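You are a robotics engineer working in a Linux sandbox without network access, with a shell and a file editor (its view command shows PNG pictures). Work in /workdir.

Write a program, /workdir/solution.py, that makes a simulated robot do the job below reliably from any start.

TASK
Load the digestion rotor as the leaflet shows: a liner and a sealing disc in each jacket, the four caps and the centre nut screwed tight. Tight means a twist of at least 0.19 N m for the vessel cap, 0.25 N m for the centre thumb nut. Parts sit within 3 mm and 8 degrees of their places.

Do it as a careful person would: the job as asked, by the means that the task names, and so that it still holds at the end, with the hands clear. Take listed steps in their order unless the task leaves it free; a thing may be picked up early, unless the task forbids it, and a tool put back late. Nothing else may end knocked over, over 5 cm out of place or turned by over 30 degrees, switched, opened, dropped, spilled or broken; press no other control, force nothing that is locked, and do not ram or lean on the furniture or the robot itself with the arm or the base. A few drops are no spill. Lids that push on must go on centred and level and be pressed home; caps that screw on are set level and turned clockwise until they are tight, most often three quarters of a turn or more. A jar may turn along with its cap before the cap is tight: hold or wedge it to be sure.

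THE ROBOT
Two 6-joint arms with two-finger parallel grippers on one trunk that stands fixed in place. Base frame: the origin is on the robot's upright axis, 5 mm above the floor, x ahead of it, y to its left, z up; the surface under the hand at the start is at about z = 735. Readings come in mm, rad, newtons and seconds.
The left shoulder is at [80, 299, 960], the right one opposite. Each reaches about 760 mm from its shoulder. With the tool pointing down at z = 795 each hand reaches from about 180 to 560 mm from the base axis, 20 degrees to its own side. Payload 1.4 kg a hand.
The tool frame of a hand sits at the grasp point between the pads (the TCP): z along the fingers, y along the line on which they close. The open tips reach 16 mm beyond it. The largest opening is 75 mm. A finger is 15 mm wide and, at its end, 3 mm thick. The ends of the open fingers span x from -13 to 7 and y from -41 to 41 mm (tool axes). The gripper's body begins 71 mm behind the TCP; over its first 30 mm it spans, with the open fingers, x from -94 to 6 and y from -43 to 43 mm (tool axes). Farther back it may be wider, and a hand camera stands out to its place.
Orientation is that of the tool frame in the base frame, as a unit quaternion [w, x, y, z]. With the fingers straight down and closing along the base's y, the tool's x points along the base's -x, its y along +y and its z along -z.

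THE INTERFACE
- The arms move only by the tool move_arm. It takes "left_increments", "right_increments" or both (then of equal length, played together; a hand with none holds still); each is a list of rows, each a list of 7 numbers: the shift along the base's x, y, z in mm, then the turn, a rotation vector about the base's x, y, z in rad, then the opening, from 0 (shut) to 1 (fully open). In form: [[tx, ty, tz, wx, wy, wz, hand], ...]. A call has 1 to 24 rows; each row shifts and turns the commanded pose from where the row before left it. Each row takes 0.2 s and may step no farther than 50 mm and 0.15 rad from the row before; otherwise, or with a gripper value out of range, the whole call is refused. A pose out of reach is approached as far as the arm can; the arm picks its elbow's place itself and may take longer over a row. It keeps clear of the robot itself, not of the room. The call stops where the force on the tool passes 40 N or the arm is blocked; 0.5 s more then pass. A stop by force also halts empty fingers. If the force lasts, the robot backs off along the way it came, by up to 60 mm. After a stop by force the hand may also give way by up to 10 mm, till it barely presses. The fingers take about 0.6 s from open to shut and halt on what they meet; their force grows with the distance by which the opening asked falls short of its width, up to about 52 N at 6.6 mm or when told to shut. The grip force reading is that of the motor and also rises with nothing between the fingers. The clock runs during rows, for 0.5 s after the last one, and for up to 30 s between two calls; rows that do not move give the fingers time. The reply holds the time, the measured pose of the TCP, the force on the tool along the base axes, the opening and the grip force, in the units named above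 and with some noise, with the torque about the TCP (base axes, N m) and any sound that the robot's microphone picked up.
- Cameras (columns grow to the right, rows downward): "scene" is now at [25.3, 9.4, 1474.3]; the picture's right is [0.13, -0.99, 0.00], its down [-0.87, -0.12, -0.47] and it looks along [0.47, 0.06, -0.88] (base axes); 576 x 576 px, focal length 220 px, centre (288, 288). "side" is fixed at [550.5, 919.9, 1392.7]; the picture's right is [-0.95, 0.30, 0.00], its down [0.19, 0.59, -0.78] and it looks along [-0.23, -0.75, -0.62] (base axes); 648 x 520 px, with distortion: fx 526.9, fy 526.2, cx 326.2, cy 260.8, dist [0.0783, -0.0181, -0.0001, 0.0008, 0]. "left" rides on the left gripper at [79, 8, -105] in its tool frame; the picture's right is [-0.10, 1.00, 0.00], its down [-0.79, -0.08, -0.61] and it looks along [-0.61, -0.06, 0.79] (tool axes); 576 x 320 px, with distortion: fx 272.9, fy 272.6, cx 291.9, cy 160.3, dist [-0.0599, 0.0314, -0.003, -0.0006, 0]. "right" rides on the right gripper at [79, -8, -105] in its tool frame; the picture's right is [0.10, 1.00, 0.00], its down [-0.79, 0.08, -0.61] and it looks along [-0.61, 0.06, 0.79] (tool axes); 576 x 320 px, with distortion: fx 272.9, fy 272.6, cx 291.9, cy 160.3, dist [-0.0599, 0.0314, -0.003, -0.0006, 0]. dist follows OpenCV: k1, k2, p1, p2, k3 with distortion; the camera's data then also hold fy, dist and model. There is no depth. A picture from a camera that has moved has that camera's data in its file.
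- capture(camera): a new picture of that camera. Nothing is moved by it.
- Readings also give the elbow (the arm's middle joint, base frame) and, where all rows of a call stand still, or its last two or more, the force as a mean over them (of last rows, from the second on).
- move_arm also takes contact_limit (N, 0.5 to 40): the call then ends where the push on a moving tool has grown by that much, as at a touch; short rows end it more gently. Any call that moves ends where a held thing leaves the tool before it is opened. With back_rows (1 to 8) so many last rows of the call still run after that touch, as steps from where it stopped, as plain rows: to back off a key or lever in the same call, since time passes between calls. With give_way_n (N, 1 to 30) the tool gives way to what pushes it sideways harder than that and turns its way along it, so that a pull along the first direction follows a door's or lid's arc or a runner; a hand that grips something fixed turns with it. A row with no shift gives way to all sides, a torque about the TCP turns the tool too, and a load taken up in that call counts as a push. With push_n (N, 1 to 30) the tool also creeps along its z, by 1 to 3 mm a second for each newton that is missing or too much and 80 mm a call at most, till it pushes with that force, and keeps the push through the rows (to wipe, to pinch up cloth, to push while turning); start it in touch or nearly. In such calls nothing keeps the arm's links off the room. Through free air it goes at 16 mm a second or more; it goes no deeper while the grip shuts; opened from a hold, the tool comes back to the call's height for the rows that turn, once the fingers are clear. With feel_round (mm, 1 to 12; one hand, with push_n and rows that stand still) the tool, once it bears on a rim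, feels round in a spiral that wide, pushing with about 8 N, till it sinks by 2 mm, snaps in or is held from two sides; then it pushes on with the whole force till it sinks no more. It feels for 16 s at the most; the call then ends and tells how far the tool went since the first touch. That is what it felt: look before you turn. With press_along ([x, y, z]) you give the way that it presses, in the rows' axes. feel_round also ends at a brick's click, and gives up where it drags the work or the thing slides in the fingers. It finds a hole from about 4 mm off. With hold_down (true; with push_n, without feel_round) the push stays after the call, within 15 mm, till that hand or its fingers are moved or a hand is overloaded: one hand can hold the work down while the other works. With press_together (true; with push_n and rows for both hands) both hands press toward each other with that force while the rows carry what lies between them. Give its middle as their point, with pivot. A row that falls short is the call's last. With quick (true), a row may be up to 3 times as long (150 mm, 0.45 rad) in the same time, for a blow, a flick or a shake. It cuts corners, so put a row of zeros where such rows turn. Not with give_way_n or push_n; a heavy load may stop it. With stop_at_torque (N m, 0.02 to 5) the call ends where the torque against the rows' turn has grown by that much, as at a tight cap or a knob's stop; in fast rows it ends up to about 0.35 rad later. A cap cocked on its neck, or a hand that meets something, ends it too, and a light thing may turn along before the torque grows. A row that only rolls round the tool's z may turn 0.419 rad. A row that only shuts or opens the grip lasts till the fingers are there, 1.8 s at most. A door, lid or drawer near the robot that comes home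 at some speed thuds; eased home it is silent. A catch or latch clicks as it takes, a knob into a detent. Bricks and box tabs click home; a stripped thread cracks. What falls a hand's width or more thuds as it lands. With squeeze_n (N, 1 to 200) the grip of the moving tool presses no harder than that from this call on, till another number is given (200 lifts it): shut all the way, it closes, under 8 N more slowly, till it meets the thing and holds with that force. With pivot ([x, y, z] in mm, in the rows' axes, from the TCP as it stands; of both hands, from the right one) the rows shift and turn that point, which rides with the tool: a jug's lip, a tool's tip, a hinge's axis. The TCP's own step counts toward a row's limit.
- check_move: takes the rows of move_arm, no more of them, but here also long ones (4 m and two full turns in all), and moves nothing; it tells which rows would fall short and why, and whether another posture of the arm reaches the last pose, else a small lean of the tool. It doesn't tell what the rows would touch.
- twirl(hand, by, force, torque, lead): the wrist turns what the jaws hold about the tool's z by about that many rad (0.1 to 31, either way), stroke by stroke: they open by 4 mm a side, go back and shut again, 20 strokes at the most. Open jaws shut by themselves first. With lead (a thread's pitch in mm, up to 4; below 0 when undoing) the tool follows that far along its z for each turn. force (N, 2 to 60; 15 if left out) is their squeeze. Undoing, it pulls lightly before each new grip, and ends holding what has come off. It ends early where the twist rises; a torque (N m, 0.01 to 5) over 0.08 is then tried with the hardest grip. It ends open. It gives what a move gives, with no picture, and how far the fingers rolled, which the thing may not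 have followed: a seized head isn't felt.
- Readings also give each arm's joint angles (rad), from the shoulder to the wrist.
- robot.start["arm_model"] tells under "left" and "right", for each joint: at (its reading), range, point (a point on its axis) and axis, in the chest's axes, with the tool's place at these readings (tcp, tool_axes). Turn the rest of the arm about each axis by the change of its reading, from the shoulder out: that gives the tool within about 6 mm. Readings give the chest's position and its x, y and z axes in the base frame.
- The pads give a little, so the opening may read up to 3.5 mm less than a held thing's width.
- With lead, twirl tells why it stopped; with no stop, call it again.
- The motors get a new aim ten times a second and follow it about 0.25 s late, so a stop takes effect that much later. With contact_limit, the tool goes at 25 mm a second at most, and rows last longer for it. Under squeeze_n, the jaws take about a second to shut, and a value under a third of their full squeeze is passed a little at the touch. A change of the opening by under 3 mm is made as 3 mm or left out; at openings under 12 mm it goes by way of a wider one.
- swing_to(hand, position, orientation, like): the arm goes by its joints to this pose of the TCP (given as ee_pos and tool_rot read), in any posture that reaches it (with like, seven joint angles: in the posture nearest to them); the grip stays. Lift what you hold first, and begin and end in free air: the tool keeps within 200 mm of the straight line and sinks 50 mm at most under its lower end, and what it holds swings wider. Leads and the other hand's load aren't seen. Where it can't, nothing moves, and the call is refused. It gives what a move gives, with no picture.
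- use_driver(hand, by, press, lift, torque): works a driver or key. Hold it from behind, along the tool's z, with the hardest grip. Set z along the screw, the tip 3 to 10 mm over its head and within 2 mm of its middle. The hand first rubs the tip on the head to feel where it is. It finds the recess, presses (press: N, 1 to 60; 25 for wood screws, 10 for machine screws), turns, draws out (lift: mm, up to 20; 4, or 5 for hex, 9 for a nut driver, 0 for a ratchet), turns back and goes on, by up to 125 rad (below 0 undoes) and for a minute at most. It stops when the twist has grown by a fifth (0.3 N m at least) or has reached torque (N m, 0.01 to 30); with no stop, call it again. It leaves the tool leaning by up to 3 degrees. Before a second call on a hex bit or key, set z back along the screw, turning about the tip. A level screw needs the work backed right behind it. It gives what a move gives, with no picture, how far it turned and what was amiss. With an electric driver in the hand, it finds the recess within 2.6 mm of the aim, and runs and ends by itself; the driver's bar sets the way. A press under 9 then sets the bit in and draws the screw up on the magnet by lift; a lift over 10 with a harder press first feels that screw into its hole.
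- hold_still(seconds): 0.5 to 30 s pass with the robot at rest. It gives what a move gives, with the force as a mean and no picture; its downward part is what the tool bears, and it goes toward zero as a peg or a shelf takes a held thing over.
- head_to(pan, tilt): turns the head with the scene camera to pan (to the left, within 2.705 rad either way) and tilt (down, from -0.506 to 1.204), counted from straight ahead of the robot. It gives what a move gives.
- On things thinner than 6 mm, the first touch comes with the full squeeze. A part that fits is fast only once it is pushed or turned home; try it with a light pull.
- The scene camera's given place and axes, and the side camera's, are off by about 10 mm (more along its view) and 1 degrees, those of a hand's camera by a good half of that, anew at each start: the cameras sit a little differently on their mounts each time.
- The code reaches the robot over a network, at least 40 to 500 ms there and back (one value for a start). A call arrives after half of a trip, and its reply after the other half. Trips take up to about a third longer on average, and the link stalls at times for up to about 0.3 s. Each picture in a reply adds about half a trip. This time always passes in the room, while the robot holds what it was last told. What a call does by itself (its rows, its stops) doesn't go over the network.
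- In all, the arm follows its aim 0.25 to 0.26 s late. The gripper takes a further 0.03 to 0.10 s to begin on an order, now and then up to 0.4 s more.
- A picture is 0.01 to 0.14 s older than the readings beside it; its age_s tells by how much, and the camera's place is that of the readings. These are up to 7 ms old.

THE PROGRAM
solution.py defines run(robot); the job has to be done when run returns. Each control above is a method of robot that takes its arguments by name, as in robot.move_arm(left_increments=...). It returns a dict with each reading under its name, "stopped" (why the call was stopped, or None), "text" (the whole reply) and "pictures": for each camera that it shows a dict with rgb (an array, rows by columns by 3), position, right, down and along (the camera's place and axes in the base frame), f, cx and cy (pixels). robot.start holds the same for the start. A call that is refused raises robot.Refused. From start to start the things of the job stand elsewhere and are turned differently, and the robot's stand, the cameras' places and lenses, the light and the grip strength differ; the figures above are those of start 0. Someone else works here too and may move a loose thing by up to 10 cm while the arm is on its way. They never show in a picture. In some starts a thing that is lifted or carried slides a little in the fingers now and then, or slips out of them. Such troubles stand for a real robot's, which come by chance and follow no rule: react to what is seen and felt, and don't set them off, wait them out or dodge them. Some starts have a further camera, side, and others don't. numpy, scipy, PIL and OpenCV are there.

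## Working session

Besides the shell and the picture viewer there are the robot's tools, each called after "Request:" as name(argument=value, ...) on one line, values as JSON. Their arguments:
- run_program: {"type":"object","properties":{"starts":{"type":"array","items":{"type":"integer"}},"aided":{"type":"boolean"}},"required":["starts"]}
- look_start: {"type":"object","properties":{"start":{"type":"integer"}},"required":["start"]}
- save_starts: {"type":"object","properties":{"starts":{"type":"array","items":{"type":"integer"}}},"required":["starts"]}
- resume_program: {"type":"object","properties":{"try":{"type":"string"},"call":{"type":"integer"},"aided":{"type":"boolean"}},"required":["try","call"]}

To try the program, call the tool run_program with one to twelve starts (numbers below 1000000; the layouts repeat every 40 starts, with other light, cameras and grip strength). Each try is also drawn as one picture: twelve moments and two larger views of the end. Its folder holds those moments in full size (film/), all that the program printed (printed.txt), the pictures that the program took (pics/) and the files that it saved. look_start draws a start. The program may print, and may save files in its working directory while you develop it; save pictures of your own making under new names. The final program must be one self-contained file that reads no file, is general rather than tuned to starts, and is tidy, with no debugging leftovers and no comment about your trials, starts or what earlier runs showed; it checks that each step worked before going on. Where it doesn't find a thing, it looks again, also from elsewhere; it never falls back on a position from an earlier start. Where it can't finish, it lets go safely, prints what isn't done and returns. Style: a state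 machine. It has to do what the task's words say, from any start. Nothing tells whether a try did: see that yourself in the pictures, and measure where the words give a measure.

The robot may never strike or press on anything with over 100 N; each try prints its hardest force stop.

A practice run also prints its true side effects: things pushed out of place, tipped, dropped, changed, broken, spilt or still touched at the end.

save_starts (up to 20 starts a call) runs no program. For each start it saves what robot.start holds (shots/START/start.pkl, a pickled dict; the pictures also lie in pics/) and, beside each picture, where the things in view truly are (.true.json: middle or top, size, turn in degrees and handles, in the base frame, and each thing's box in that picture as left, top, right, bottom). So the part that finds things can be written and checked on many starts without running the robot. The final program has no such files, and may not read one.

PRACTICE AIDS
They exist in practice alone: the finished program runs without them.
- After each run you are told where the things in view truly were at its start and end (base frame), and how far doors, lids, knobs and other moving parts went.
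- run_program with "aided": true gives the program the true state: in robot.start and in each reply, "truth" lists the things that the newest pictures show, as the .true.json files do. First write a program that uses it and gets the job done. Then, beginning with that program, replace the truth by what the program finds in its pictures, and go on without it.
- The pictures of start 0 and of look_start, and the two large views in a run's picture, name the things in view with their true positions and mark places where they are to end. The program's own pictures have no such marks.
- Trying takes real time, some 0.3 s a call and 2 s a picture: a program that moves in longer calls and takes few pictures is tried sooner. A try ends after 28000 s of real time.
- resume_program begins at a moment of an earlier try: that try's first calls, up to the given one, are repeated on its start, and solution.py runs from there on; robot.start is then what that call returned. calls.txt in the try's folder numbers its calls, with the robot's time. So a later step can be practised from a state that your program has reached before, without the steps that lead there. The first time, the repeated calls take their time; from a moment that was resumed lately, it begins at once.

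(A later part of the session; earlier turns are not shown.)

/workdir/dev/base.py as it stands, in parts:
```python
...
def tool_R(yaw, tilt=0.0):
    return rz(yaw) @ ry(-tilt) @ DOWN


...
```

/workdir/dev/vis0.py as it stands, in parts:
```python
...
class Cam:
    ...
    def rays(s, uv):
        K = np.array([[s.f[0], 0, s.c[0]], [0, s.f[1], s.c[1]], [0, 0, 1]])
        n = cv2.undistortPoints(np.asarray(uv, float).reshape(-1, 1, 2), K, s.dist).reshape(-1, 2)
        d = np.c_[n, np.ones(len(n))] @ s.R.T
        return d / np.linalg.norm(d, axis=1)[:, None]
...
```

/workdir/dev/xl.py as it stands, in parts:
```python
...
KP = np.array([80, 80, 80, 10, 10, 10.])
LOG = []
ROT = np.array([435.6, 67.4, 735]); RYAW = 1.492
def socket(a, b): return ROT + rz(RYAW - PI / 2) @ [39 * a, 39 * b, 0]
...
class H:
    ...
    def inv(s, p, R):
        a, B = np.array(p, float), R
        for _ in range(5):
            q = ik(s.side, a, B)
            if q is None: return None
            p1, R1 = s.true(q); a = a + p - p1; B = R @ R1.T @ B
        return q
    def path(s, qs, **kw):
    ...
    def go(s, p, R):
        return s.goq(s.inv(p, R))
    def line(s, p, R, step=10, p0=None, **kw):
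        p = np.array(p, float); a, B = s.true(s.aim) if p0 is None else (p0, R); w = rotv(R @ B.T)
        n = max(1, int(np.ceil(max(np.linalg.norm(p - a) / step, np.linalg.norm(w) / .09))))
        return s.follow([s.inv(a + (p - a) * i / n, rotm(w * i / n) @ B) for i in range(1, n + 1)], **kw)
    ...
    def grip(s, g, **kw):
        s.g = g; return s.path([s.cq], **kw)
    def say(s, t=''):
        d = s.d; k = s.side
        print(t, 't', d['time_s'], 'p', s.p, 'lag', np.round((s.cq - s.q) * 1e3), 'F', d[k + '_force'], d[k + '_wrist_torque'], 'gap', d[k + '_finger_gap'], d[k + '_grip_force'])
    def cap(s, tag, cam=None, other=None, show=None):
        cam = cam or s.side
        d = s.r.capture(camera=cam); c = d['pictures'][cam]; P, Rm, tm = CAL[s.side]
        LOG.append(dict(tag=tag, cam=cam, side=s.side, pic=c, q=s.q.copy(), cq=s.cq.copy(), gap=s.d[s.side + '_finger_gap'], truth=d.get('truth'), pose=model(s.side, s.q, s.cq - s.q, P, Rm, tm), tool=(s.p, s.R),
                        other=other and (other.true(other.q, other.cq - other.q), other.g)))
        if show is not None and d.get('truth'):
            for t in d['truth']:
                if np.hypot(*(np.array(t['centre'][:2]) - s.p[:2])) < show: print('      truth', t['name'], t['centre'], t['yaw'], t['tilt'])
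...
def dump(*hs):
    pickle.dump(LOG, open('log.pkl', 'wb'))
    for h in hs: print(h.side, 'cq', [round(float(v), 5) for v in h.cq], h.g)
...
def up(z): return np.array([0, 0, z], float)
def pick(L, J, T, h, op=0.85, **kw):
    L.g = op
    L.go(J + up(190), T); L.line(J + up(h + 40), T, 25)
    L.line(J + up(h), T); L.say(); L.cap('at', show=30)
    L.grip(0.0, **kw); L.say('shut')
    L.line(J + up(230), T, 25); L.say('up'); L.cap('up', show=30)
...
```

Request:
resume_program(try="008_start0", call=60, aided=true)

```text
start 0: the program ran to its end; ended at 235 s after 88 calls; force stops 0; side effects: mw cap is still touched; picture: runs/009_start0/film.png
truly, at the start (base frame, mm): pressure jacket middle [410.0, 337.0, 775.0], turned -40.0 degrees; sample liner middle [451.0, 263.0, 771.0], turned -116.0 degrees; sealing disc middle [207.0, -15.0, 744.0], turned 150.0 degrees; pressure jacket middle [598.0, 395.0, 775.0], turned 15.0 degrees; sample liner middle [316.0, 394.0, 771.0], turned -119.0 degrees; sealing disc middle [370.0, 199.0, 744.0], turned 57.0 degrees; pressure jacket middle [445.0, 482.0, 775.0], turned 100.0 degrees; sample liner middle [371.0, 492.0, 771.0], turned -125.0 degrees; sealing disc middle [605.0, 32.0, 744.0], turned 71.0 degrees; pressure jacket middle [678.0, 99.0, 775.0], turned -111.0 degrees; sample liner middle [255.0, 209.0, 771.0], turned 98.0 degrees; sealing disc middle [298.0, 8.0, 744.0], turned -138.0 degrees; rotor shield middle [426.0, -161.0, 747.0], turned -88.0 degrees; vessel cap middle [255.0, -85.0, 754.0], turned -103.0 degrees; vessel cap middle [465.0, -337.0, 754.0], turned 78.0 degrees; vessel cap middle [584.0, -360.0, 754.0], turned -101.0 degrees
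truly, at the end (base frame, mm): pressure jacket middle [400.0, 110.0, 791.0], turned -98.0 degrees; sample liner middle [400.0, 110.0, 805.0], turned -171.0 degrees; sealing disc middle [207.0, -15.0, 744.0], turned 150.0 degrees; pressure jacket middle [598.0, 395.0, 775.0], turned 15.0 degrees; sample liner middle [316.0, 394.0, 771.0], turned -119.0 degrees; sealing disc middle [400.0, 110.0, 841.0], turned 19.0 degrees; pressure jacket middle [445.0, 482.0, 775.0], turned 100.0 degrees; sample liner middle [371.0, 492.0, 771.0], turned -125.0 degrees; sealing disc middle [605.0, 32.0, 744.0], turned 71.0 degrees; pressure jacket middle [678.0, 99.0, 775.0], turned -111.0 degrees; sample liner middle [255.0, 209.0, 771.0], turned 98.0 degrees; sealing disc middle [298.0, 8.0, 744.0], turned -138.0 degrees; rotor shield middle [426.0, -161.0, 747.0], turned -88.0 degrees; vessel cap middle [255.0, -85.0, 754.0], turned -103.0 degrees; vessel cap middle [400.0, 110.0, 844.0], turned -87.0 degrees; vessel cap middle [584.0, -360.0, 754.0], turned -101.0 degrees
, 0.1] [0.06, 0.02, 0.06] gap 47.7 51.8
[([400.0, 110.0, 791.0], -98.0, 0), ([400.0, 110.0, 805.0], -171.0, 0), ([400.0, 110.0, 841.0], 18.0, 0), ([400.0, 110.0, 846.0], 164.0, 0)]
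turn -0.008 t 185.1 p [399.5  109.37 857.31] lag [  6.  15. -10.  11. -17. -15.] F [-3.2, -6.2, -0.8] [0.06, -0.01, 0.13] gap 47.9 51.7
turn -0.004 t 186.9 p [399.41 109.19 857.55] lag [  6.  19. -17.  16. -15. -12.] F [-4.8, -8.3, 0.5] [0.13, 0.0, 0.16] gap 47.9 52.2
turn -0.010 t 188.5 p [400.13 109.9  857.42] lag [  6.  12.  -4.  11. -15. -19.] F [-0.9, -1.6, -0.1] [0.11, 0.04, 0.06] gap 47.9 51.7
[([400.0, 110.0, 791.0], -98.0, 0), ([400.0, 110.0, 805.0], -171.0, 0), ([400.0, 110.0, 841.0], 18.0, 0), ([400.0, 110.0, 845.0], 101.0, 0)]
turn -0.009 t 197.5 p [399.91 108.33 857.74] lag [  8.  17. -10.   8. -19. -18.] F [-0.5, -1.3, -0.3] [-0.06, -0.01, 0.12] gap 48.1 51.9
turn -0.013 t 199.3 p [399.2  109.49 857.42] lag [  7.  15.  -7.   9. -20. -20.] F [-4.8, -9.0, -0.2] [0.04, 0.0, 0.11] gap 48.1 51.7
turn -0.009 t 201.1 p [399.81 110.83 857.79] lag [  7.   2.  20.  -4. -20. -18.] F [3.2, 3.4, 0.0] [0.05, 0.09, 0.1] gap 48.1 51.7
[([400.0, 110.0, 791.0], -98.0, 0), ([400.0, 110.0, 805.0], -171.0, 0), ([400.0, 110.0, 841.0], 18.0, 0), ([400.0, 110.0, 845.0], 39.0, 0)]
turn -0.008 t 209.7 p [400.44 109.16 857.04] lag [  8.   8.   8.  -6. -19. -16.] F [-5.8, -9.6, 0.2] [0.07, -0.05, 0.09] gap 48.1 51.9
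turn -0.005 t 211.5 p [400.03 109.4  857.03] lag [  7.   8.   8.  -4. -17. -14.] F [-5.5, -10.3, 0.1] [0.08, 0.0, 0.11] gap 48.1 52.1
turn -0.008 t 213.1 p [400.05 109.39 856.91] lag [  8.  12.  -1.   6. -19. -19.] F [-5.5, -10.7, 0.6] [0.08, 0.05, 0.08] gap 48.1 52.1
[([400.0, 110.0, 791.0], -98.0, 0), ([400.0, 110.0, 805.0], -171.0, 0), ([399.0, 110.0, 841.0], 18.0, 0), ([400.0, 109.0, 844.0], -24.0, 0)]
turn -0.013 t 222.6 p [400.28 108.9  857.29] lag [  8.  12.   2.  -1. -20. -22.] F [-3.3, -4.4, -0.3] [0.01, -0.04, 0.14] gap 47.9 52.2
turn -0.006 t 224.4 p [399.74 109.92 856.92] lag [  6.   1.  22. -16. -17. -13.] F [-7.0, -11.8, 0.8] [0.11, -0.03, 0.15] gap 47.9 51.7
turn -0.007 t 226.0 p [399.36 110.08 856.74] lag [  5.   6.  11.  -3. -15. -14.] F [-7.2, -13.4, -0.3] [0.1, 0.04, 0.14] gap 47.9 51.7
[([400.0, 110.0, 791.0], -98.0, 0), ([400.0, 110.0, 805.0], -171.0, 0), ([400.0, 110.0, 841.0], 18.0, 0), ([400.0, 110.0, 844.0], -87.0, 0)]
left cq [0.13532, 0.16075, 1.79111, 1.14062, -0.3262, -1.51392] 0.58
right cq [0.89881, 0.72272, 1.35376, 0.46412, -0.07667, -0.16863] 0.0
```

```bash
cd /workdir; cat runs/009*/printed.txt | grep -v "liner\|sealing"
```

```text
 t 95.3 p [ 465.5  -337.12  777.95] lag [ -4.  11.  14. -15.   7.   5.] F [-1.3, 1.4, 2.1] [0.0, 0.09, -0.05] gap 71.0 0.0
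      truth vessel cap [465.0, -337.0, 754.0] 78.0 0
shut t 97.5 p [ 465.47 -337.22  777.8 ] lag [ -4.  11.  14. -15.   7.   2.] F [-0.5, 0.6, 2.5] [-0.07, 0.11, -0.02] gap 47.2 52.2
up t 99.9 p [ 464.01 -335.53  962.74] lag [ -1. -22.  -3.  -2.  -4.  -3.] F [-0.6, 0.0, -4.3] [-0.03, -0.14, 0.03] gap 47.2 51.8
      truth vessel cap [463.0, -336.0, 939.0] 78.0 0
[5.1, 6.1, 5.9, 5.4, 4.4, 3.3, 0.4, 1.4, 5.3, 8.9, 12.1, 14.8, 18.0]
over t 108.2 p [398.29 110.47 897.58] lag [  3.   6.  15. -16.   4.  -7.] F [1.5, 2.2, 1.2] [-0.06, -0.02, 0.03] gap 47.2 52.2
      truth pressure jacket [400.0, 110.0, 791.0] -94.0 0
      truth vessel cap [399.0, 110.0, 876.0] 118.0 0
in t 110.7 p [400.41 107.13 882.44] lag [-2. 12.  3. -8. -7. -2.] F [-0.2, 0.9, 1.2] [-0.01, 0.09, 0.07] gap 47.2 51.9
      truth pressure jacket [400.0, 110.0, 791.0] -94.0 0
      truth vessel cap [399.0, 109.0, 861.0] 118.0 0
in t 113.2 p [397.53 109.62 872.85] lag [  3.  10.  10. -15.   6.   8.] F [1.0, 1.0, 2.1] [-0.05, 0.06, -0.04] gap 47.2 52.0
      truth pressure jacket [400.0, 110.0, 791.0] -94.0 0
      truth vessel cap [399.0, 109.0, 851.0] 118.0 0
in t 115.5 p [400.41 107.17 869.94] lag [ -2.  16.  19. -29.  -9.   4.] F [-0.4, 0.7, 4.8] [-0.25, 0.27, -0.04] gap 47.2 52.1
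      truth pressure jacket [400.0, 109.0, 791.0] -95.0 1
      truth vessel cap [399.0, 109.0, 848.0] 118.0 1
in t 117.8 p [398.18 109.19 869.53] lag [  2.  22.  32. -48.  -8.  -7.] F [1.2, 0.9, 7.7] [-0.32, 0.38, 0.06] gap 47.2 52.0
      truth pressure jacket [400.0, 109.0, 791.0] -95.0 1
      truth vessel cap [400.0, 109.0, 848.0] 118.0 1
turn -0.008 t 120.6 p [397.23 108.87 869.36] lag [  1.  36. -11.  -5. -10. -13.] F [-5.3, -8.7, 2.9] [-0.06, 0.21, 0.14] gap 47.2 52.4
turn -0.013 t 122.5 p [397.9  109.45 869.03] lag [  3.  32.  -6.  -3. -15. -19.] F [-6.4, -11.3, 2.1] [0.06, 0.22, 0.16] gap 47.2 52.2
turn -0.013 t 124.1 p [397.9  110.16 869.43] lag [  1.  31.  -5.  -1. -10. -18.] F [-5.5, -10.5, 1.7] [0.04, 0.2, 0.11] gap 47.2 51.7
[([399.0, 110.0, 791.0], -97.0, 1), ([399.0, 110.0, 805.0], -170.0, 1), ([399.0, 110.0, 841.0], 19.0, 1), ([398.0, 110.0, 848.0], 56.0, 1)]
turn -0.009 t 133.8 p [399.   109.71 858.31] lag [  4.  13. -11.  13. -12. -15.] F [-4.3, -8.5, 0.4] [0.08, 0.04, 0.15] gap 47.2 52.2
turn -0.006 t 135.7 p [398.99 109.92 858.19] lag [  3.  14. -13.  15. -10. -12.] F [-5.7, -11.2, -0.8] [0.1, -0.01, 0.11] gap 47.2 51.7
turn -0.001 t 137.3 p [399.53 110.04 858.07] lag [  4.   5.   4.   4. -12.  -7.] F [-7.3, -13.2, -0.3] [0.1, 0.04, 0.09] gap 47.2 51.5
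[([400.0, 110.0, 791.0], -98.0, 0), ([400.0, 110.0, 805.0], -171.0, 0), ([400.0, 110.0, 841.0], 18.0, 0), ([400.0, 110.0, 847.0], -7.0, 0)]
turn -0.005 t 146.3 p [399.41 110.15 859.03] lag [  4.   9.   2.   0. -12. -11.] F [1.7, 1.2, 0.8] [0.06, 0.08, 0.13] gap 47.5 52.1
turn -0.005 t 148.1 p [399.11 109.38 858.46] lag [  4.  17. -16.  16. -12. -11.] F [-6.1, -11.8, 0.1] [0.08, -0.05, 0.13] gap 47.5 52.3
turn -0.005 t 149.7 p [399.8  110.23 858.8 ] lag [  5.   8.   3.   5. -12. -12.] F [1.4, 0.5, -0.3] [0.09, 0.02, 0.12] gap 47.5 52.1
[([400.0, 110.0, 791.0], -98.0, 0), ([400.0, 110.0, 805.0], -171.0, 0), ([400.0, 110.0, 841.0], 18.0, 0), ([400.0, 110.0, 847.0], -70.0, 0)]
turn -0.008 t 159.2 p [398.95 110.32 857.89] lag [  4.   8.   2.   1. -17. -13.] F [-0.9, -1.4, 0.0] [0.15, 0.0, 0.11] gap 47.5 52.3
turn -0.004 t 161.0 p [399.04 109.89 857.  ] lag [  5.  14. -13.  15. -17. -10.] F [-8.0, -13.6, 0.3] [0.15, -0.1, 0.14] gap 47.5 52.0
turn -0.002 t 162.6 p [399.42 110.17 856.96] lag [  6.  16. -16.  18. -19.  -9.] F [-6.1, -12.1, 0.7] [0.11, -0.04, 0.08] gap 47.5 52.2
[([400.0, 110.0, 791.0], -98.0, 0), ([400.0, 110.0, 805.0], -171.0, 0), ([400.0, 110.0, 841.0], 18.0, 0), ([400.0, 110.0, 846.0], -133.0, 0)]
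turn -0.008 t 172.5 p [398.54 109.19 858.11] lag [  5.  17. -13.  10. -18. -13.] F [-4.7, -7.2, -0.4] [0.03, -0.02, 0.1] gap 47.7 51.8
turn -0.007 t 174.3 p [399.19 109.78 857.78] lag [  6.  10.  -1.   3. -19. -14.] F [-7.6, -13.2, 0.0] [0.15, -0.03, 0.12] gap 47.7 52.0
turn -0.004 t 175.9 p [399.4  110.18 858.62] lag [  5.  12.  -1.   6. -15. -11.] F [0.7, 3.9, 0.1] [0.06, 0.02, 0.06] gap 47.7 51.8
[([400.0, 110.0, 791.0], -98.0, 0), ([400.0, 110.0, 805.0], -171.0, 0), ([400.0, 110.0, 841.0], 18.0, 0), ([400.0, 110.0, 846.0], 164.0, 0)]
turn -0.008 t 185.1 p [399.5  109.37 857.31] lag [  6.  15. -10.  11. -17. -15.] F [-3.2, -6.2, -0.8] [0.06, -0.01, 0.13] gap 47.9 51.7
turn -0.004 t 186.9 p [399.41 109.19 857.55] lag [  6.  19. -17.  16. -15. -12.] F [-4.8, -8.3, 0.5] [0.13, 0.0, 0.16] gap 47.9 52.2
turn -0.010 t 188.5 p [400.13 109.9  857.42] lag [  6.  12.  -4.  11. -15. -19.] F [-0.9, -1.6, -0.1] [0.11, 0.04, 0.06] gap 47.9 51.7
[([400.0, 110.0, 791.0], -98.0, 0), ([400.0, 110.0, 805.0], -171.0, 0), ([400.0, 110.0, 841.0], 18.0, 0), ([400.0, 110.0, 845.0], 101.0, 0)]
turn -0.009 t 197.5 p [399.91 108.33 857.74] lag [  8.  17. -10.   8. -19. -18.] F [-0.5, -1.3, -0.3] [-0.06, -0.01, 0.12] gap 48.1 51.9
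turn -0.013 t 199.3 p [399.2  109.49 857.42] lag [  7.  15.  -7.   9. -20. -20.] F [-4.8, -9.0, -0.2] [0.04, 0.0, 0.11] gap 48.1 51.7
turn -0.009 t 201.1 p [399.81 110.83 857.79] lag [  7.   2.  20.  -4. -20. -18.] F [3.2, 3.4, 0.0] [0.05, 0.09, 0.1] gap 48.1 51.7
[([400.0, 110.0, 791.0], -98.0, 0), ([400.0, 110.0, 805.0], -171.0, 0), ([400.0, 110.0, 841.0], 18.0, 0), ([400.0, 110.0, 845.0], 39.0, 0)]
turn -0.008 t 209.7 p [400.44 109.16 857.04] lag [  8.   8.   8.  -6. -19. -16.] F [-5.8, -9.6, 0.2] [0.07, -0.05, 0.09] gap 48.1 51.9
turn -0.005 t 211.5 p [400.03 109.4  857.03] lag [  7.   8.   8.  -4. -17. -14.] F [-5.5, -10.3, 0.1] [0.08, 0.0, 0.11] gap 48.1 52.1
turn -0.008 t 213.1 p [400.05 109.39 856.91] lag [  8.  12.  -1.   6. -19. -19.] F [-5.5, -10.7, 0.6] [0.08, 0.05, 0.08] gap 48.1 52.1
[([400.0, 110.0, 791.0], -98.0, 0), ([400.0, 110.0, 805.0], -171.0, 0), ([399.0, 110.0, 841.0], 18.0, 0), ([400.0, 109.0, 844.0], -24.0, 0)]
turn -0.013 t 222.6 p [400.28 108.9  857.29] lag [  8.  12.   2.  -1. -20. -22.] F [-3.3, -4.4, -0.3] [0.01, -0.04, 0.14] gap 47.9 52.2
turn -0.006 t 224.4 p [399.74 109.92 856.92] lag [  6.   1.  22. -16. -17. -13.] F [-7.0, -11.8, 0.8] [0.11, -0.03, 0.15] gap 47.9 51.7
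turn -0.007 t 226.0 p [399.36 110.08 856.74] lag [  5.   6.  11.  -3. -15. -14.] F [-7.2, -13.4, -0.3] [0.1, 0.04, 0.14] gap 47.9 51.7
[([400.0, 110.0, 791.0], -98.0, 0), ([400.0, 110.0, 805.0], -171.0, 0), ([400.0, 110.0, 841.0], 18.0, 0), ([400.0, 110.0, 844.0], -87.0, 0)]
left cq [0.13532, 0.16075, 1.79111, 1.14062, -0.3262, -1.51392] 0.58
right cq [0.89881, 0.72272, 1.35376, 0.46412, -0.07667, -0.16863] 0.0
```

```bash
cd /workdir; tail -3 runs/009_start0/calls.txt; cat > solution.py <<'E'
import sys; sys.path.insert(0, '/workdir/dev')
from xl import *
def yaw_of(R): return math.atan2(-R[0, 1], R[1, 1])
def run(robot):
    L = H(robot, 'left', [0.13532, 0.16075, 1.79111, 1.14062, -0.3262, -1.51392], 0.58); R = H(robot, 'right', [0.89881, 0.72272, 1.35376, 0.46412, -0.07667, -0.16863], 0.0)
    try:
        S = socket(-1, 1); t = 0.55; h = 121; T = tool_R(0.7, t)
        def tr():
            d = robot.capture(camera='right'); print([(x['centre'], x['yaw'], x['tilt']) for x in d['truth'] if np.hypot(*(x['centre'][:2] - S[:2])) < 30])
        for k in range(12):
            R.grip(0.74); R.line(S + up(h + 2 - k * .45), T); R.grip(0.0)
            for y in (0.3, -0.1, -0.4):
                R.line(S + up(h - k * 0.45), tool_R(y, t)); R.say('turn %.3f' % (y - yaw_of(R.R)))
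                if y - yaw_of(R.R) < -0.025: break
            tr()
            if y - yaw_of(R.R) < -0.025: break
        R.grip(0.74); R.line(S + up(h + 2 - k * .45), T); R.grip(0.0)
        for y in np.arange(0.66, 0.1, -0.04):
            R.line(S + up(h - k * 0.45), tool_R(y, t)); R.say('turn %.2f %.3f' % (y, y - yaw_of(R.R)))
        tr()
        L.cap('other')
    finally:
        dump(L, R)
E
```

```text
146 232.2 s move_arm
147 233.9 s move_arm
148 234.2 s capture
```

Request:
resume_program(try="009_start0", call=146, aided=true)

```text
start 0: the program ran to its end; ended at 362 s after 81 calls; force stops 0; side effects: mw cap is still touched; picture: runs/010_start0/film.png
truly, at the start (base frame, mm): pressure jacket middle [410.0, 337.0, 775.0], turned -40.0 degrees; sample liner middle [451.0, 263.0, 771.0], turned -116.0 degrees; sealing disc middle [207.0, -15.0, 744.0], turned 150.0 degrees; pressure jacket middle [598.0, 395.0, 775.0], turned 15.0 degrees; sample liner middle [316.0, 394.0, 771.0], turned -119.0 degrees; sealing disc middle [370.0, 199.0, 744.0], turned 57.0 degrees; pressure jacket middle [445.0, 482.0, 775.0], turned 100.0 degrees; sample liner middle [371.0, 492.0, 771.0], turned -125.0 degrees; sealing disc middle [605.0, 32.0, 744.0], turned 71.0 degrees; pressure jacket middle [678.0, 99.0, 775.0], turned -111.0 degrees; sample liner middle [255.0, 209.0, 771.0], turned 98.0 degrees; sealing disc middle [298.0, 8.0, 744.0], turned -138.0 degrees; rotor shield middle [426.0, -161.0, 747.0], turned -88.0 degrees; vessel cap middle [255.0, -85.0, 754.0], turned -103.0 degrees; vessel cap middle [465.0, -337.0, 754.0], turned 78.0 degrees; vessel cap middle [584.0, -360.0, 754.0], turned -101.0 degrees
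truly, at the end (base frame, mm): pressure jacket middle [415.0, 106.0, 793.0], turned -128.0 degrees; sample liner middle [415.0, 106.0, 806.0], turned 159.0 degrees; sealing disc middle [207.0, -15.0, 744.0], turned 150.0 degrees; pressure jacket middle [598.0, 395.0, 775.0], turned 15.0 degrees; sample liner middle [316.0, 394.0, 771.0], turned -119.0 degrees; sealing disc middle [414.0, 105.0, 842.0], turned -14.0 degrees; pressure jacket middle [445.0, 482.0, 775.0], turned 100.0 degrees; sample liner middle [371.0, 492.0, 771.0], turned -125.0 degrees; sealing disc middle [605.0, 32.0, 744.0], turned 71.0 degrees; pressure jacket middle [678.0, 99.0, 775.0], turned -111.0 degrees; sample liner middle [255.0, 209.0, 771.0], turned 98.0 degrees; sealing disc middle [298.0, 8.0, 744.0], turned -138.0 degrees; rotor shield middle [426.0, -161.0, 747.0], turned -88.0 degrees; vessel cap middle [255.0, -85.0, 754.0], turned -103.0 degrees; vessel cap middle [414.0, 106.0, 840.0], turned 85.0 degrees; vessel cap middle [584.0, -360.0, 754.0], turned -101.0 degrees
792.0], -98.0, 1), ([400.0, 109.0, 806.0], -171.0, 1), ([401.0, 108.0, 841.0], 17.0, 1), ([400.0, 109.0, 840.0], 115.0, 1)]
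turn 0.66 -0.035 t 346.8 p [400.41 110.19 854.75] lag [  8. -21.  32. -31. -27. -41.] F [0.2, -0.7, 0.7] [0.07, -0.01, 0.34] gap 47.2 51.7
turn 0.62 -0.069 t 347.9 p [400.03 110.49 854.58] lag [  8. -18.  25. -23. -41. -74.] F [0.1, -2.3, 0.6] [0.09, -0.08, 0.72] gap 47.2 51.8
turn 0.58 -0.073 t 348.9 p [400.65 110.49 854.91] lag [  8. -14.  19. -13. -39. -80.] F [-0.8, -4.2, -0.9] [0.05, 0.01, 0.81] gap 47.2 51.8
turn 0.54 -0.083 t 349.9 p [401.06 110.95 853.98] lag [  9.   5.  31.  -4. -43. -90.] F [-3.7, -7.9, -0.1] [0.0, 0.04, 0.88] gap 47.2 51.7
turn 0.50 -0.066 t 350.9 p [403.36 110.27 855.25] lag [ 12. -20.  30.   1. -37. -78.] F [2.1, -3.3, -0.6] [0.14, -0.11, 0.77] gap 47.2 52.1
turn 0.46 -0.055 t 351.9 p [405.46 109.36 855.76] lag [ 15. -15.  19.  16. -30. -72.] F [0.4, -3.2, -0.7] [0.07, -0.06, 0.72] gap 47.2 52.3
turn 0.42 -0.057 t 352.9 p [405.94 110.54 854.91] lag [ 12.   1.  23.   2. -23. -75.] F [-1.8, -8.1, 0.4] [0.11, 0.03, 0.76] gap 47.2 51.8
turn 0.38 -0.052 t 353.9 p [407.04 109.5  855.91] lag [ 16. -20.  28.  13. -24. -73.] F [-1.8, -6.3, -0.6] [0.15, -0.07, 0.75] gap 47.2 51.9
turn 0.34 -0.057 t 354.9 p [407.62 110.03 854.65] lag [ 16.  -2.  44.   2. -25. -78.] F [-0.9, -7.3, -0.3] [0.11, 0.04, 0.8] gap 47.2 52.3
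turn 0.30 -0.047 t 355.9 p [408.85 108.78 855.5 ] lag [ 19. -25.  36.   8. -21. -72.] F [-5.1, -11.6, -1.2] [0.35, -0.21, 0.75] gap 47.2 52.1
turn 0.26 -0.048 t 356.9 p [409.86 107.93 855.73] lag [ 20. -19.  24.  22. -19. -77.] F [0.0, -6.1, -0.7] [0.11, -0.06, 0.83] gap 47.2 51.7
turn 0.22 -0.055 t 357.9 p [410.86 108.27 855.02] lag [ 21.   3.  17.  19. -21. -86.] F [-4.2, -11.4, 0.3] [0.13, -0.08, 0.84] gap 47.2 51.9
turn 0.18 -0.050 t 358.9 p [410.8  108.45 855.15] lag [ 20.   1.  36.  16. -15. -81.] F [2.5, -3.4, -0.2] [0.12, -0.03, 0.84] gap 47.2 51.5
turn 0.14 -0.039 t 360.0 p [412.09 106.86 856.29] lag [ 23. -15.  17.  33.  -9. -74.] F [6.6, 3.2, 0.1] [0.14, -0.07, 0.77] gap 47.2 51.2
turn 0.10 -0.047 t 361.0 p [412.46 107.54 855.64] lag [ 23.   4.  17.  23. -14. -82.] F [3.9, -1.5, -0.3] [0.08, -0.05, 0.79] gap 47.0 51.4
[([415.0, 106.0, 792.0], -128.0, 2), ([415.0, 106.0, 806.0], 159.0, 2), ([414.0, 105.0, 842.0], -14.0, 2), ([414.0, 106.0, 840.0], 85.0, 2)]
left cq [0.13532, 0.16075, 1.79111, 1.14062, -0.3262, -1.51392] 0.58
right cq [0.96058, 0.8614, 1.14217, 0.72924, -0.39763, -0.78428] 0.0
```

```bash
cd /workdir; cat runs/010*/printed.txt | head -50
```

```text
turn -0.007 t 237.8 p [400.54 108.7  855.83] lag [  9.  13.  -7.   8. -18. -16.] F [-6.0, -10.1, 0.1] [0.09, -0.03, 0.14] gap 47.9 51.8
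turn -0.006 t 239.6 p [400.43 109.44 855.72] lag [  7.   1.  16.  -9. -13. -15.] F [-0.6, -1.9, -0.3] [0.05, -0.02, 0.11] gap 47.9 52.0
turn -0.009 t 241.2 p [400.31 108.51 855.45] lag [  9.  22. -24.  23. -19. -21.] F [-4.5, -8.2, -0.6] [0.05, 0.0, 0.11] gap 47.9 51.9
[([400.0, 109.0, 791.0], -97.0, 1), ([400.0, 109.0, 805.0], -171.0, 1), ([400.0, 109.0, 841.0], 19.0, 1), ([400.0, 109.0, 843.0], -149.0, 1)]
turn -0.010 t 250.7 p [398.67 109.11 855.91] lag [  6.  12.   0.  -3. -18. -15.] F [-4.8, -7.8, 0.2] [0.12, 0.01, 0.14] gap 47.5 52.3
turn -0.011 t 252.5 p [399.62 109.91 856.02] lag [  8.   2.  19. -12. -24. -19.] F [-5.3, -8.8, 0.6] [0.1, -0.07, 0.09] gap 47.5 51.3
turn -0.005 t 254.2 p [399.35 110.2  855.7 ] lag [  7.  -0.  23. -10. -22. -14.] F [-7.1, -13.2, 0.6] [0.1, -0.01, 0.12] gap 47.5 52.3
[([400.0, 110.0, 791.0], -98.0, 0), ([400.0, 110.0, 805.0], -171.0, 0), ([400.0, 110.0, 841.0], 19.0, 0), ([400.0, 110.0, 843.0], 148.0, 0)]
turn -0.011 t 263.6 p [400.77 107.94 856.52] lag [  9.  14.  -0.  -1. -16. -22.] F [-2.0, -2.3, -0.6] [0.01, -0.02, 0.14] gap 47.7 51.9
turn -0.010 t 265.5 p [400.15 108.63 856.09] lag [  8.   8.   9.  -6. -17. -21.] F [-7.6, -13.0, -0.5] [0.09, 0.02, 0.13] gap 47.7 52.2
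turn -0.011 t 267.1 p [400.78 108.2  856.22] lag [ 11.   6.  13.  -5. -22. -26.] F [-5.8, -10.2, -0.1] [0.07, 0.06, 0.12] gap 47.7 52.1
[([400.0, 109.0, 791.0], -97.0, 1), ([400.0, 109.0, 805.0], -171.0, 1), ([400.0, 109.0, 841.0], 20.0, 1), ([400.0, 109.0, 842.0], 86.0, 1)]
turn -0.011 t 276.1 p [400.28 108.12 855.68] lag [  9.  13.   1.  -3. -20. -20.] F [-4.3, -7.5, 0.4] [0.06, 0.01, 0.15] gap 47.7 51.5
turn -0.013 t 278.0 p [399.86 107.99 855.87] lag [ 10.  18.  -8.   6. -22. -24.] F [1.9, 2.4, 0.8] [0.03, 0.01, 0.09] gap 47.7 51.6
turn -0.013 t 279.8 p [399.78 108.29 855.54] lag [ 10.  17.  -9.   9. -22. -26.] F [-4.1, -7.3, 0.1] [0.05, 0.01, 0.13] gap 47.7 52.1
[([400.0, 109.0, 791.0], -97.0, 1), ([400.0, 109.0, 805.0], -170.0, 1), ([400.0, 108.0, 841.0], 19.0, 1), ([400.0, 108.0, 842.0], 24.0, 1)]
turn -0.006 t 288.8 p [401.35 107.93 855.25] lag [ 10.  10.   6.  -6. -15. -18.] F [-5.8, -10.9, 0.4] [0.11, -0.1, 0.13] gap 47.2 52.0
turn -0.009 t 290.6 p [400.58 108.01 855.04] lag [  9.   8.   7.  -6. -15. -21.] F [-5.4, -10.3, 0.2] [0.09, 0.01, 0.12] gap 47.2 52.2
turn -0.011 t 292.2 p [401.17 107.89 855.27] lag [ 11.   5.  14.  -6. -19. -26.] F [-1.2, -2.6, 0.1] [0.03, -0.02, 0.14] gap 47.2 52.8
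[([400.0, 109.0, 791.0], -97.0, 1), ([400.0, 109.0, 805.0], -170.0, 1), ([400.0, 108.0, 841.0], 18.0, 1), ([400.0, 108.0, 841.0], -38.0, 1)]
turn -0.010 t 301.7 p [399.98 108.82 854.55] lag [  8.   8.   9. -10. -19. -18.] F [-4.2, -7.1, -1.0] [0.05, -0.01, 0.1] gap 47.0 52.2
turn -0.016 t 303.5 p [400.25 108.68 854.68] lag [ 10.  10.   6.  -2. -24. -28.] F [-1.0, -0.9, -0.6] [0.03, -0.01, 0.14] gap 47.0 51.7
turn -0.010 t 305.2 p [399.89 109.02 854.12] lag [  8.   7.   9.  -2. -19. -21.] F [-8.4, -14.3, 0.8] [0.08, -0.02, 0.1] gap 47.0 52.2
[([400.0, 109.0, 791.0], -98.0, 1), ([400.0, 109.0, 805.0], -170.0, 1), ([400.0, 108.0, 841.0], 17.0, 1), ([400.0, 109.0, 841.0], -100.0, 1)]
turn -0.012 t 314.3 p [400.72 108.09 855.34] lag [ 10.  11.   9. -11. -20. -22.] F [-5.4, -9.8, -0.1] [0.14, -0.06, 0.14] gap 47.7 52.4
turn -0.014 t 316.1 p [400.57 108.07 854.95] lag [ 11.  11.   7.  -5. -22. -26.] F [-6.1, -10.4, 0.6] [0.04, 0.01, 0.12] gap 47.7 52.5
turn -0.008 t 317.8 p [401.41 107.71 855.  ] lag [ 12.   4.  19. -10. -21. -23.] F [-7.8, -14.2, -0.2] [0.04, -0.02, 0.13] gap 47.7 51.9
[([400.0, 109.0, 791.0], -97.0, 1), ([400.0, 109.0, 805.0], -170.0, 1), ([400.0, 108.0, 841.0], 18.0, 1), ([400.0, 109.0, 840.0], -163.0, 1)]
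turn -0.010 t 327.2 p [400.88 108.23 854.62] lag [  9.   8.  13. -14. -16. -20.] F [-4.1, -7.6, -0.5] [0.08, -0.04, 0.11] gap 47.9 51.5
turn -0.012 t 329.0 p [400.57 108.12 854.65] lag [ 10.   5.  18. -16. -20. -24.] F [-0.8, -3.3, -0.4] [0.06, 0.04, 0.17] gap 47.9 51.6
turn -0.016 t 330.6 p [400.37 108.53 854.27] lag [ 10.  -4.  35. -20. -22. -30.] F [-6.6, -11.3, 0.0] [0.06, -0.05, 0.18] gap 47.9 52.4
[([400.0, 109.0, 791.0], -98.0, 1), ([400.0, 109.0, 805.0], -170.0, 1), ([401.0, 108.0, 841.0], 17.0, 1), ([400.0, 108.0, 840.0], 136.0, 1)]
turn -0.039 t 340.6 p [401.06 109.63 855.11] lag [  8.   7.  17. -10. -24. -50.] F [0.0, -2.0, 0.2] [0.1, -0.12, 0.46] gap 47.7 52.1
[([400.0, 110.0, 792.0], -98.0, 1), ([400.0, 109.0, 806.0], -171.0, 1), ([401.0, 108.0, 841.0], 17.0, 1), ([400.0, 109.0, 840.0], 115.0, 1)]
turn 0.66 -0.035 t 346.8 p [400.41 110.19 854.75] lag [  8. -21.  32. -31. -27. -41.] F [0.2, -0.7, 0.7] [0.07, -0.01, 0.34] gap 47.2 51.7
turn 0.62 -0.069 t 347.9 p [400.03 110.49 854.58] lag [  8. -18.  25. -23. -41. -74.] F [0.1, -2.3, 0.6] [0.09, -0.08, 0.72] gap 47.2 51.8
turn 0.58 -0.073 t 348.9 p [400.65 110.49 854.91] lag [  8. -14.  19. -13. -39. -80.] F [-0.8, -4.2, -0.9] [0.05, 0.01, 0.81] gap 47.2 51.8
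turn 0.54 -0.083 t 349.9 p [401.06 110.95 853.98] lag [  9.   5.  31.  -4. -43. -90.] F [-3.7, -7.9, -0.1] [0.0, 0.04, 0.88] gap 47.2 51.7
turn 0.50 -0.066 t 350.9 p [403.36 110.27 855.25] lag [ 12. -20.  30.   1. -37. -78.] F [2.1, -3.3, -0.6] [0.14, -0.11, 0.77] gap 47.2 52.1
turn 0.46 -0.055 t 351.9 p [405.46 109.36 855.76] lag [ 15. -15.  19.  16. -30. -72.] F [0.4, -3.2, -0.7] [0.07, -0.06, 0.72] gap 47.2 52.3
turn 0.42 -0.057 t 352.9 p [405.94 110.54 854.91] lag [ 12.   1.  23.   2. -23. -75.] F [-1.8, -8.1, 0.4] [0.11, 0.03, 0.76] gap 47.2 51.8
turn 0.38 -0.052 t 353.9 p [407.04 109.5  855.91] lag [ 16. -20.  28.  13. -24. -73.] F [-1.8, -6.3, -0.6] [0.15, -0.07, 0.75] gap 47.2 51.9
turn 0.34 -0.057 t 354.9 p [407.62 110.03 854.65] lag [ 16.  -2.  44.   2. -25. -78.] F [-0.9, -7.3, -0.3] [0.11, 0.04, 0.8] gap 47.2 52.3
turn 0.30 -0.047 t 355.9 p [408.85 108.78 855.5 ] lag [ 19. -25.  36.   8. -21. -72.] F [-5.1, -11.6, -1.2] [0.35, -0.21, 0.75] gap 47.2 52.1
turn 0.26 -0.048 t 356.9 p [409.86 107.93 855.73] lag [ 20. -19.  24.  22. -19. -77.] F [0.0, -6.1, -0.7] [0.11, -0.06, 0.83] gap 47.2 51.7
turn 0.22 -0.055 t 357.9 p [410.86 108.27 855.02] lag [ 21.   3.  17.  19. -21. -86.] F [-4.2, -11.4, 0.3] [0.13, -0.08, 0.84] gap 47.2 51.9
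turn 0.18 -0.050 t 358.9 p [410.8  108.45 855.15] lag [ 20.   1.  36.  16. -15. -81.] F [2.5, -3.4, -0.2] [0.12, -0.03, 0.84] gap 47.2 51.5
turn 0.14 -0.039 t 360.0 p [412.09 106.86 856.29] lag [ 23. -15.  17.  33.  -9. -74.] F [6.6, 3.2, 0.1] [0.14, -0.07, 0.77] gap 47.2 51.2
turn 0.10 -0.047 t 361.0 p [412.46 107.54 855.64] lag [ 23.   4.  17.  23. -14. -82.] F [3.9, -1.5, -0.3] [0.08, -0.05, 0.79] gap 47.0 51.4
[([415.0, 106.0, 792.0], -128.0, 2), ([415.0, 106.0, 806.0], 159.0, 2), ([414.0, 105.0, 842.0], -14.0, 2), ([414.0, 106.0, 840.0], 85.0, 2)]
```

```bash
cd /workdir; python3 - <<'E'
s=open('dev/xl.py').read()
s=s.replace("print(t, 't', d['time_s'],", "print(t, 't', d['time_s'], 'w %.1f' % (time.time() - T0),").replace("LOG = []","LOG = []; T0 = time.time()")
open('dev/xl.py','w').write(s)
E
cd dev; python3 - <<'E'
from xl import *
LOG = pickle.load(open('../runs/007_start0/log.pkl', 'rb'))
l=[l for l in LOG if l['tag']=='near'][0]
t,R=l['pose']; c=Cam(l['pic'],R,t)
for name,(u,v),z in (('nut top',(1312,1680),755),('hub',(1045,1780),759)):
    uv=np.array([[575.5-(u-864)/1.5, 319.5-(v-1440)/1.5]]); d=c.rays(uv)[0]; print(name, t+d*(z-t[2])/d[2])
g,X,poses=pickle.load(open('ba0.pkl','rb')); print({k:round(float(v),1) for k,v in g.items()})
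from PIL import Image
im=l['pic']['rgb'][::-1,::-1]; a=cv2.resize(im[125:205,260:340],None,fx=8,fy=8,interpolation=cv2.INTER_CUBIC); a=(255*(a/255)**.5).astype(np.uint8)
l=[l for l in LOG if l['tag']=='near'][1]; im=l['pic']['rgb'][::-1,::-1]; b=cv2.resize(im[170:250,245:325],None,fx=8,fy=8,interpolation=cv2.INTER_CUBIC)
Image.fromarray(np.hstack([a,b])).save('../v/a.png')
E
```

```text
nut top [ 362.05 -295.78  755.  ]
hub [ 428.16 -161.37  759.  ]
{'pr': 88.0, 'ph': 15.6, 'sr': 22.8, 'sb': 18.5, 'sh': 31.6, 'sx': 39.0, 'qr': 9.8, 'qh': 124.9, 'tr': 4.4, 'th': 163.1, 'jr': 18.2, 'jb': 14.1, 'jf': 17.0, 'jfh': 19.5, 'jn': 18.8, 'jnh': 69.0, 'lr': 14.1, 'lb': 11.1, 'lf': 17.2, 'lfh': 62.4, 'dr': 16.4, 'dh': 10.6, 'dp': 11.0, 'cr': 23.7, 'hr': 75.9, 'hh': 5.9, 'ur': 19.1, 'ub': 4.7, 'nr': 20.0, 'nh': 20.0, 'nb': 5.0}
```

View /workdir/v/a.png

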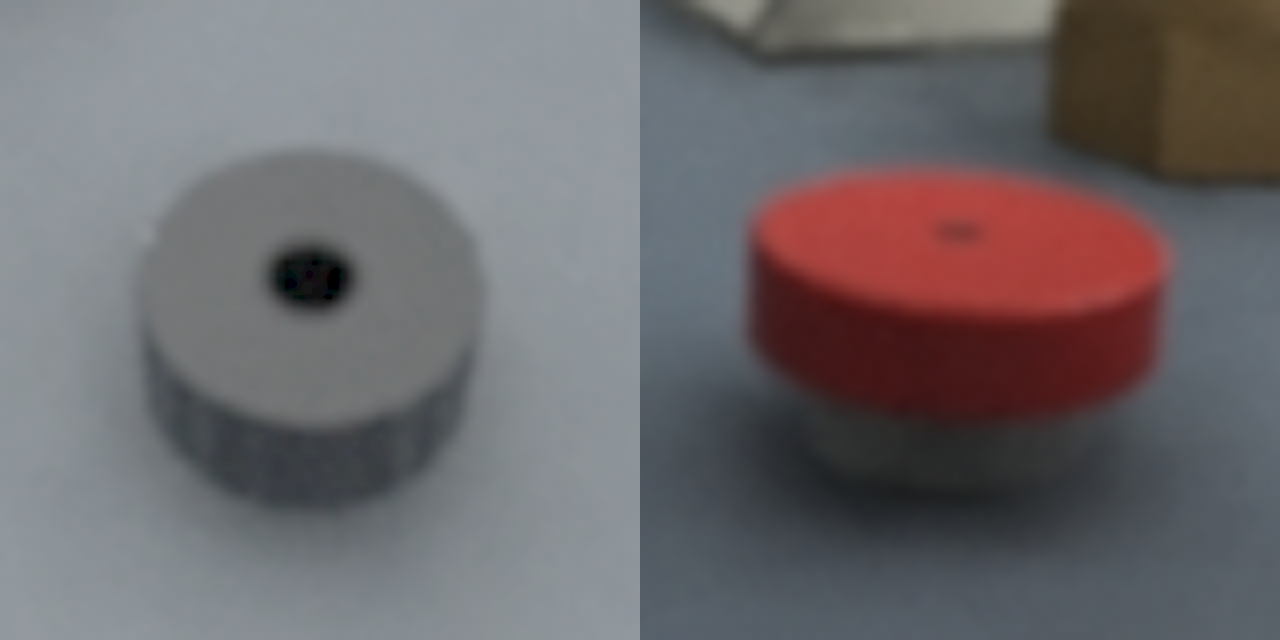

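```bash
cd /workdir; cat > solution.py <<'E'
import sys; sys.path.insert(0, '/workdir/dev')
from xl import *
def yaw_of(R): return math.atan2(-R[0, 1], R[1, 1])
def run(robot):
    L = H(robot, 'left', [-0.46038, 0.08053, 1.81457, 0.6593, -0.21091, -0.32859], 0.58); R = H(robot, 'right', [0.13387, 0.21453, 1.64521, 1.03367, 0.00135, -0.12786])
    try:
        L.g = 1; L.go([420, 200, 890], tool_R(-1.3, 0.7))
        t = 0.35
        pick(R, np.array([426, -161, 735.]), tool_R(0.5, t), 27, 0.8)
        T = tool_R(0.8, t); C = ROT
        R.go(C + up(230), T); R.say(); R.cap('over', show=30); L.cap('other')
        for off in (6, 4, 2, 0):
            P = C + [-off * .7, off * .7, 0]
            R.line(P + up(205), T, 10)
            R.line(P + up(182), T, 5); R.say('off %d' % off); print(R.p - C); R.cap('in', show=30); L.cap('other')
            if R.p[2] < 735 + 185.5: break
        R.line(C + up(165), T, 5); R.say('down'); R.cap('in', show=30)
        R.line(C + up(148), T, 5); R.say('down'); R.cap('in', show=30); L.cap('other')
        R.grip(0.7); R.line(C + up(230), T, 25); R.cap('after', show=30)
        pick(R, np.array([361, -296, 735.]), tool_R(0, t), 23, 0.8)
        T = tool_R(1.5, t)
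        R.go(C + up(230), T); R.say(); R.cap('over', show=30); L.cap('other')
        for off in (6, 4, 2, 0):
            P = C + [-off * .7, off * .7, 0]
            R.line(P + up(200), T, 10)
            R.line(P + up(176), T, 5); R.say('off %d' % off); print(R.p - C); R.cap('in'); L.cap('other')
        for y in (1.0, 0.5, 0, -0.5):
            R.line(C + up(176), tool_R(y, t)); R.say('turn %.3f' % (y - yaw_of(R.R)))
        R.cap('in'); L.cap('other')
        R.line(C + up(195), tool_R(y, t), 5); R.say('pull'); L.cap('other')
    finally:
        dump(L, R)
E
```

```text
(no output)
```

Request:
resume_program(try="008_start0", call=60, aided=true)

```text
start 0: the program crashed; ended at 100 s after 8 calls; force stops 0; side effects: mw shield is still touched; picture: runs/011_start0/film.png
truly, at the start (base frame, mm): pressure jacket middle [410.0, 337.0, 775.0], turned -40.0 degrees; sample liner middle [451.0, 263.0, 771.0], turned -116.0 degrees; sealing disc middle [207.0, -15.0, 744.0], turned 150.0 degrees; pressure jacket middle [598.0, 395.0, 775.0], turned 15.0 degrees; sample liner middle [316.0, 394.0, 771.0], turned -119.0 degrees; sealing disc middle [370.0, 199.0, 744.0], turned 57.0 degrees; pressure jacket middle [445.0, 482.0, 775.0], turned 100.0 degrees; sample liner middle [371.0, 492.0, 771.0], turned -125.0 degrees; sealing disc middle [605.0, 32.0, 744.0], turned 71.0 degrees; pressure jacket middle [678.0, 99.0, 775.0], turned -111.0 degrees; sample liner middle [255.0, 209.0, 771.0], turned 98.0 degrees; sealing disc middle [298.0, 8.0, 744.0], turned -138.0 degrees; rotor shield middle [426.0, -161.0, 747.0], turned -88.0 degrees; vessel cap middle [255.0, -85.0, 754.0], turned -103.0 degrees; vessel cap middle [465.0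, -337.0, 754.0], turned 78.0 degrees; vessel cap middle [584.0, -360.0, 754.0], turned -101.0 degrees
truly, at the end (base frame, mm): pressure jacket middle [400.0, 110.0, 791.0], turned -94.0 degrees; sample liner middle [400.0, 110.0, 805.0], turned -166.0 degrees; sealing disc middle [207.0, -15.0, 744.0], turned 150.0 degrees; pressure jacket middle [598.0, 395.0, 775.0], turned 15.0 degrees; sample liner middle [316.0, 394.0, 771.0], turned -119.0 degrees; sealing disc middle [399.0, 111.0, 841.0], turned 24.0 degrees; pressure jacket middle [445.0, 482.0, 775.0], turned 100.0 degrees; sample liner middle [371.0, 492.0, 771.0], turned -125.0 degrees; sealing disc middle [605.0, 32.0, 744.0], turned 71.0 degrees; pressure jacket middle [678.0, 99.0, 775.0], turned -111.0 degrees; sample liner middle [255.0, 209.0, 771.0], turned 98.0 degrees; sealing disc middle [298.0, 8.0, 744.0], turned -138.0 degrees; rotor shield middle [422.0, -163.0, 945.0], turned -88.0 degrees; vessel cap middle [255.0, -85.0, 754.0], turned -103.0 degrees; vessel cap middle [465.0, -337.0, 754.0], turned 78.0 degrees; vessel cap middle [584.0, -360.0, 754.0], turned -101.0 degrees
 t 94.8 w 6.4 p [ 427.09 -161.46  762.32] lag [ -0.  11.  17. -18.   4.   4.] F [0.2, 0.6, 2.7] [-0.09, 0.09, -0.09] gap 60.1 0.0
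      truth rotor shield [426.0, -161.0, 747.0] -88.0 0
shut t 96.9 w 9.2 p [ 427.16 -161.27  761.87] lag [ -1.  11.  13. -11.   4.   4.] F [-1.8, 0.5, 2.8] [-0.23, -0.12, -0.04] gap 37.2 51.5
up t 99.6 w 12.0 p [ 424.43 -163.09  959.97] lag [ -3. -24. -12.   4.  -7.   3.] F [-1.1, 0.2, -5.3] [0.06, -0.08, 0.0] gap 37.2 51.8
      truth rotor shield [422.0, -163.0, 945.0] -88.0 1
left cq [-0.07329, 0.23032, 2.00833, 0.57692, -0.67899, -1.11038] 1
right cq [0.35313, 0.26019, 1.56338, 0.91939, 0.0585, 0.14086] 0.0
Traceback (most recent call last):
  File "solution.py", line 11, in run
    R.go(C + up(230), T); R.say(); R.cap('over', show=30); L.cap('other')
    ~~~~^^^^^^^^^^^^^^^^
  File "/workdir/dev/xl.py", line 60, in go
    return s.goq(s.inv(p, R))
           ~~~~~^^^^^^^^^^^^^
  File "/workdir/dev/xl.py", line 55, in goq
    qs = [s.q + (q - s.q) * (i / n) for i in range(n + 1)]; P = [fk(s.side, x) for x in qs]
                 ~~^~~~~
TypeError: unsupported operand type(s) for -: 'NoneType' and 'float'
```

```bash
cd /workdir; cat runs/011*/printed.txt | head -30; ls runs/011*/pics/*.png | tr '\n' ' ' | sed 's#runs/011_start0/pics/##g'
```

```text
 t 94.8 w 6.4 p [ 427.09 -161.46  762.32] lag [ -0.  11.  17. -18.   4.   4.] F [0.2, 0.6, 2.7] [-0.09, 0.09, -0.09] gap 60.1 0.0
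      truth rotor shield [426.0, -161.0, 747.0] -88.0 0
shut t 96.9 w 9.2 p [ 427.16 -161.27  761.87] lag [ -1.  11.  13. -11.   4.   4.] F [-1.8, 0.5, 2.8] [-0.23, -0.12, -0.04] gap 37.2 51.5
up t 99.6 w 12.0 p [ 424.43 -163.09  959.97] lag [ -3. -24. -12.   4.  -7.   3.] F [-1.1, 0.2, -5.3] [0.06, -0.08, 0.0] gap 37.2 51.8
      truth rotor shield [422.0, -163.0, 945.0] -88.0 1
left cq [-0.07329, 0.23032, 2.00833, 0.57692, -0.67899, -1.11038] 1
right cq [0.35313, 0.26019, 1.56338, 0.91939, 0.0585, 0.14086] 0.0
Traceback (most recent call last):
  File "solution.py", line 11, in run
    R.go(C + up(230), T); R.say(); R.cap('over', show=30); L.cap('other')
    ~~~~^^^^^^^^^^^^^^^^
  File "/workdir/dev/xl.py", line 60, in go
    return s.goq(s.inv(p, R))
           ~~~~~^^^^^^^^^^^^^
  File "/workdir/dev/xl.py", line 55, in goq
    qs = [s.q + (q - s.q) * (i / n) for i in range(n + 1)]; P = [fk(s.side, x) for x in qs]
                 ~~^~~~~
TypeError: unsupported operand type(s) for -: 'NoneType' and 'float'
082_right.png 086_right.png 
```

```bash
cd /workdir; sed -i 's/t = 0.35/t = 0.52/; s/T = tool_R(1.5, t)/T = tool_R(1.4, t)/; s/(1.0, 0.5, 0, -0.5)/(1.0, 0.6, 0.2, -0.1)/' solution.py; cd dev; python3 -c "
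from xl import *
class X(H):
    def __init__(s): s.side='right'
x=X()
for z,y in ((230,.8),(230,1.4),(195,-.1)): print(x.inv(ROT+up(z),tool_R(y,.52)))
"
```

```text
[0.78 0.69 0.99 0.9  0.03 0.02]
[0.73 0.78 0.82 1.07 0.34 0.61]
[ 0.85  0.85  0.82  1.11 -0.4  -0.88]
```

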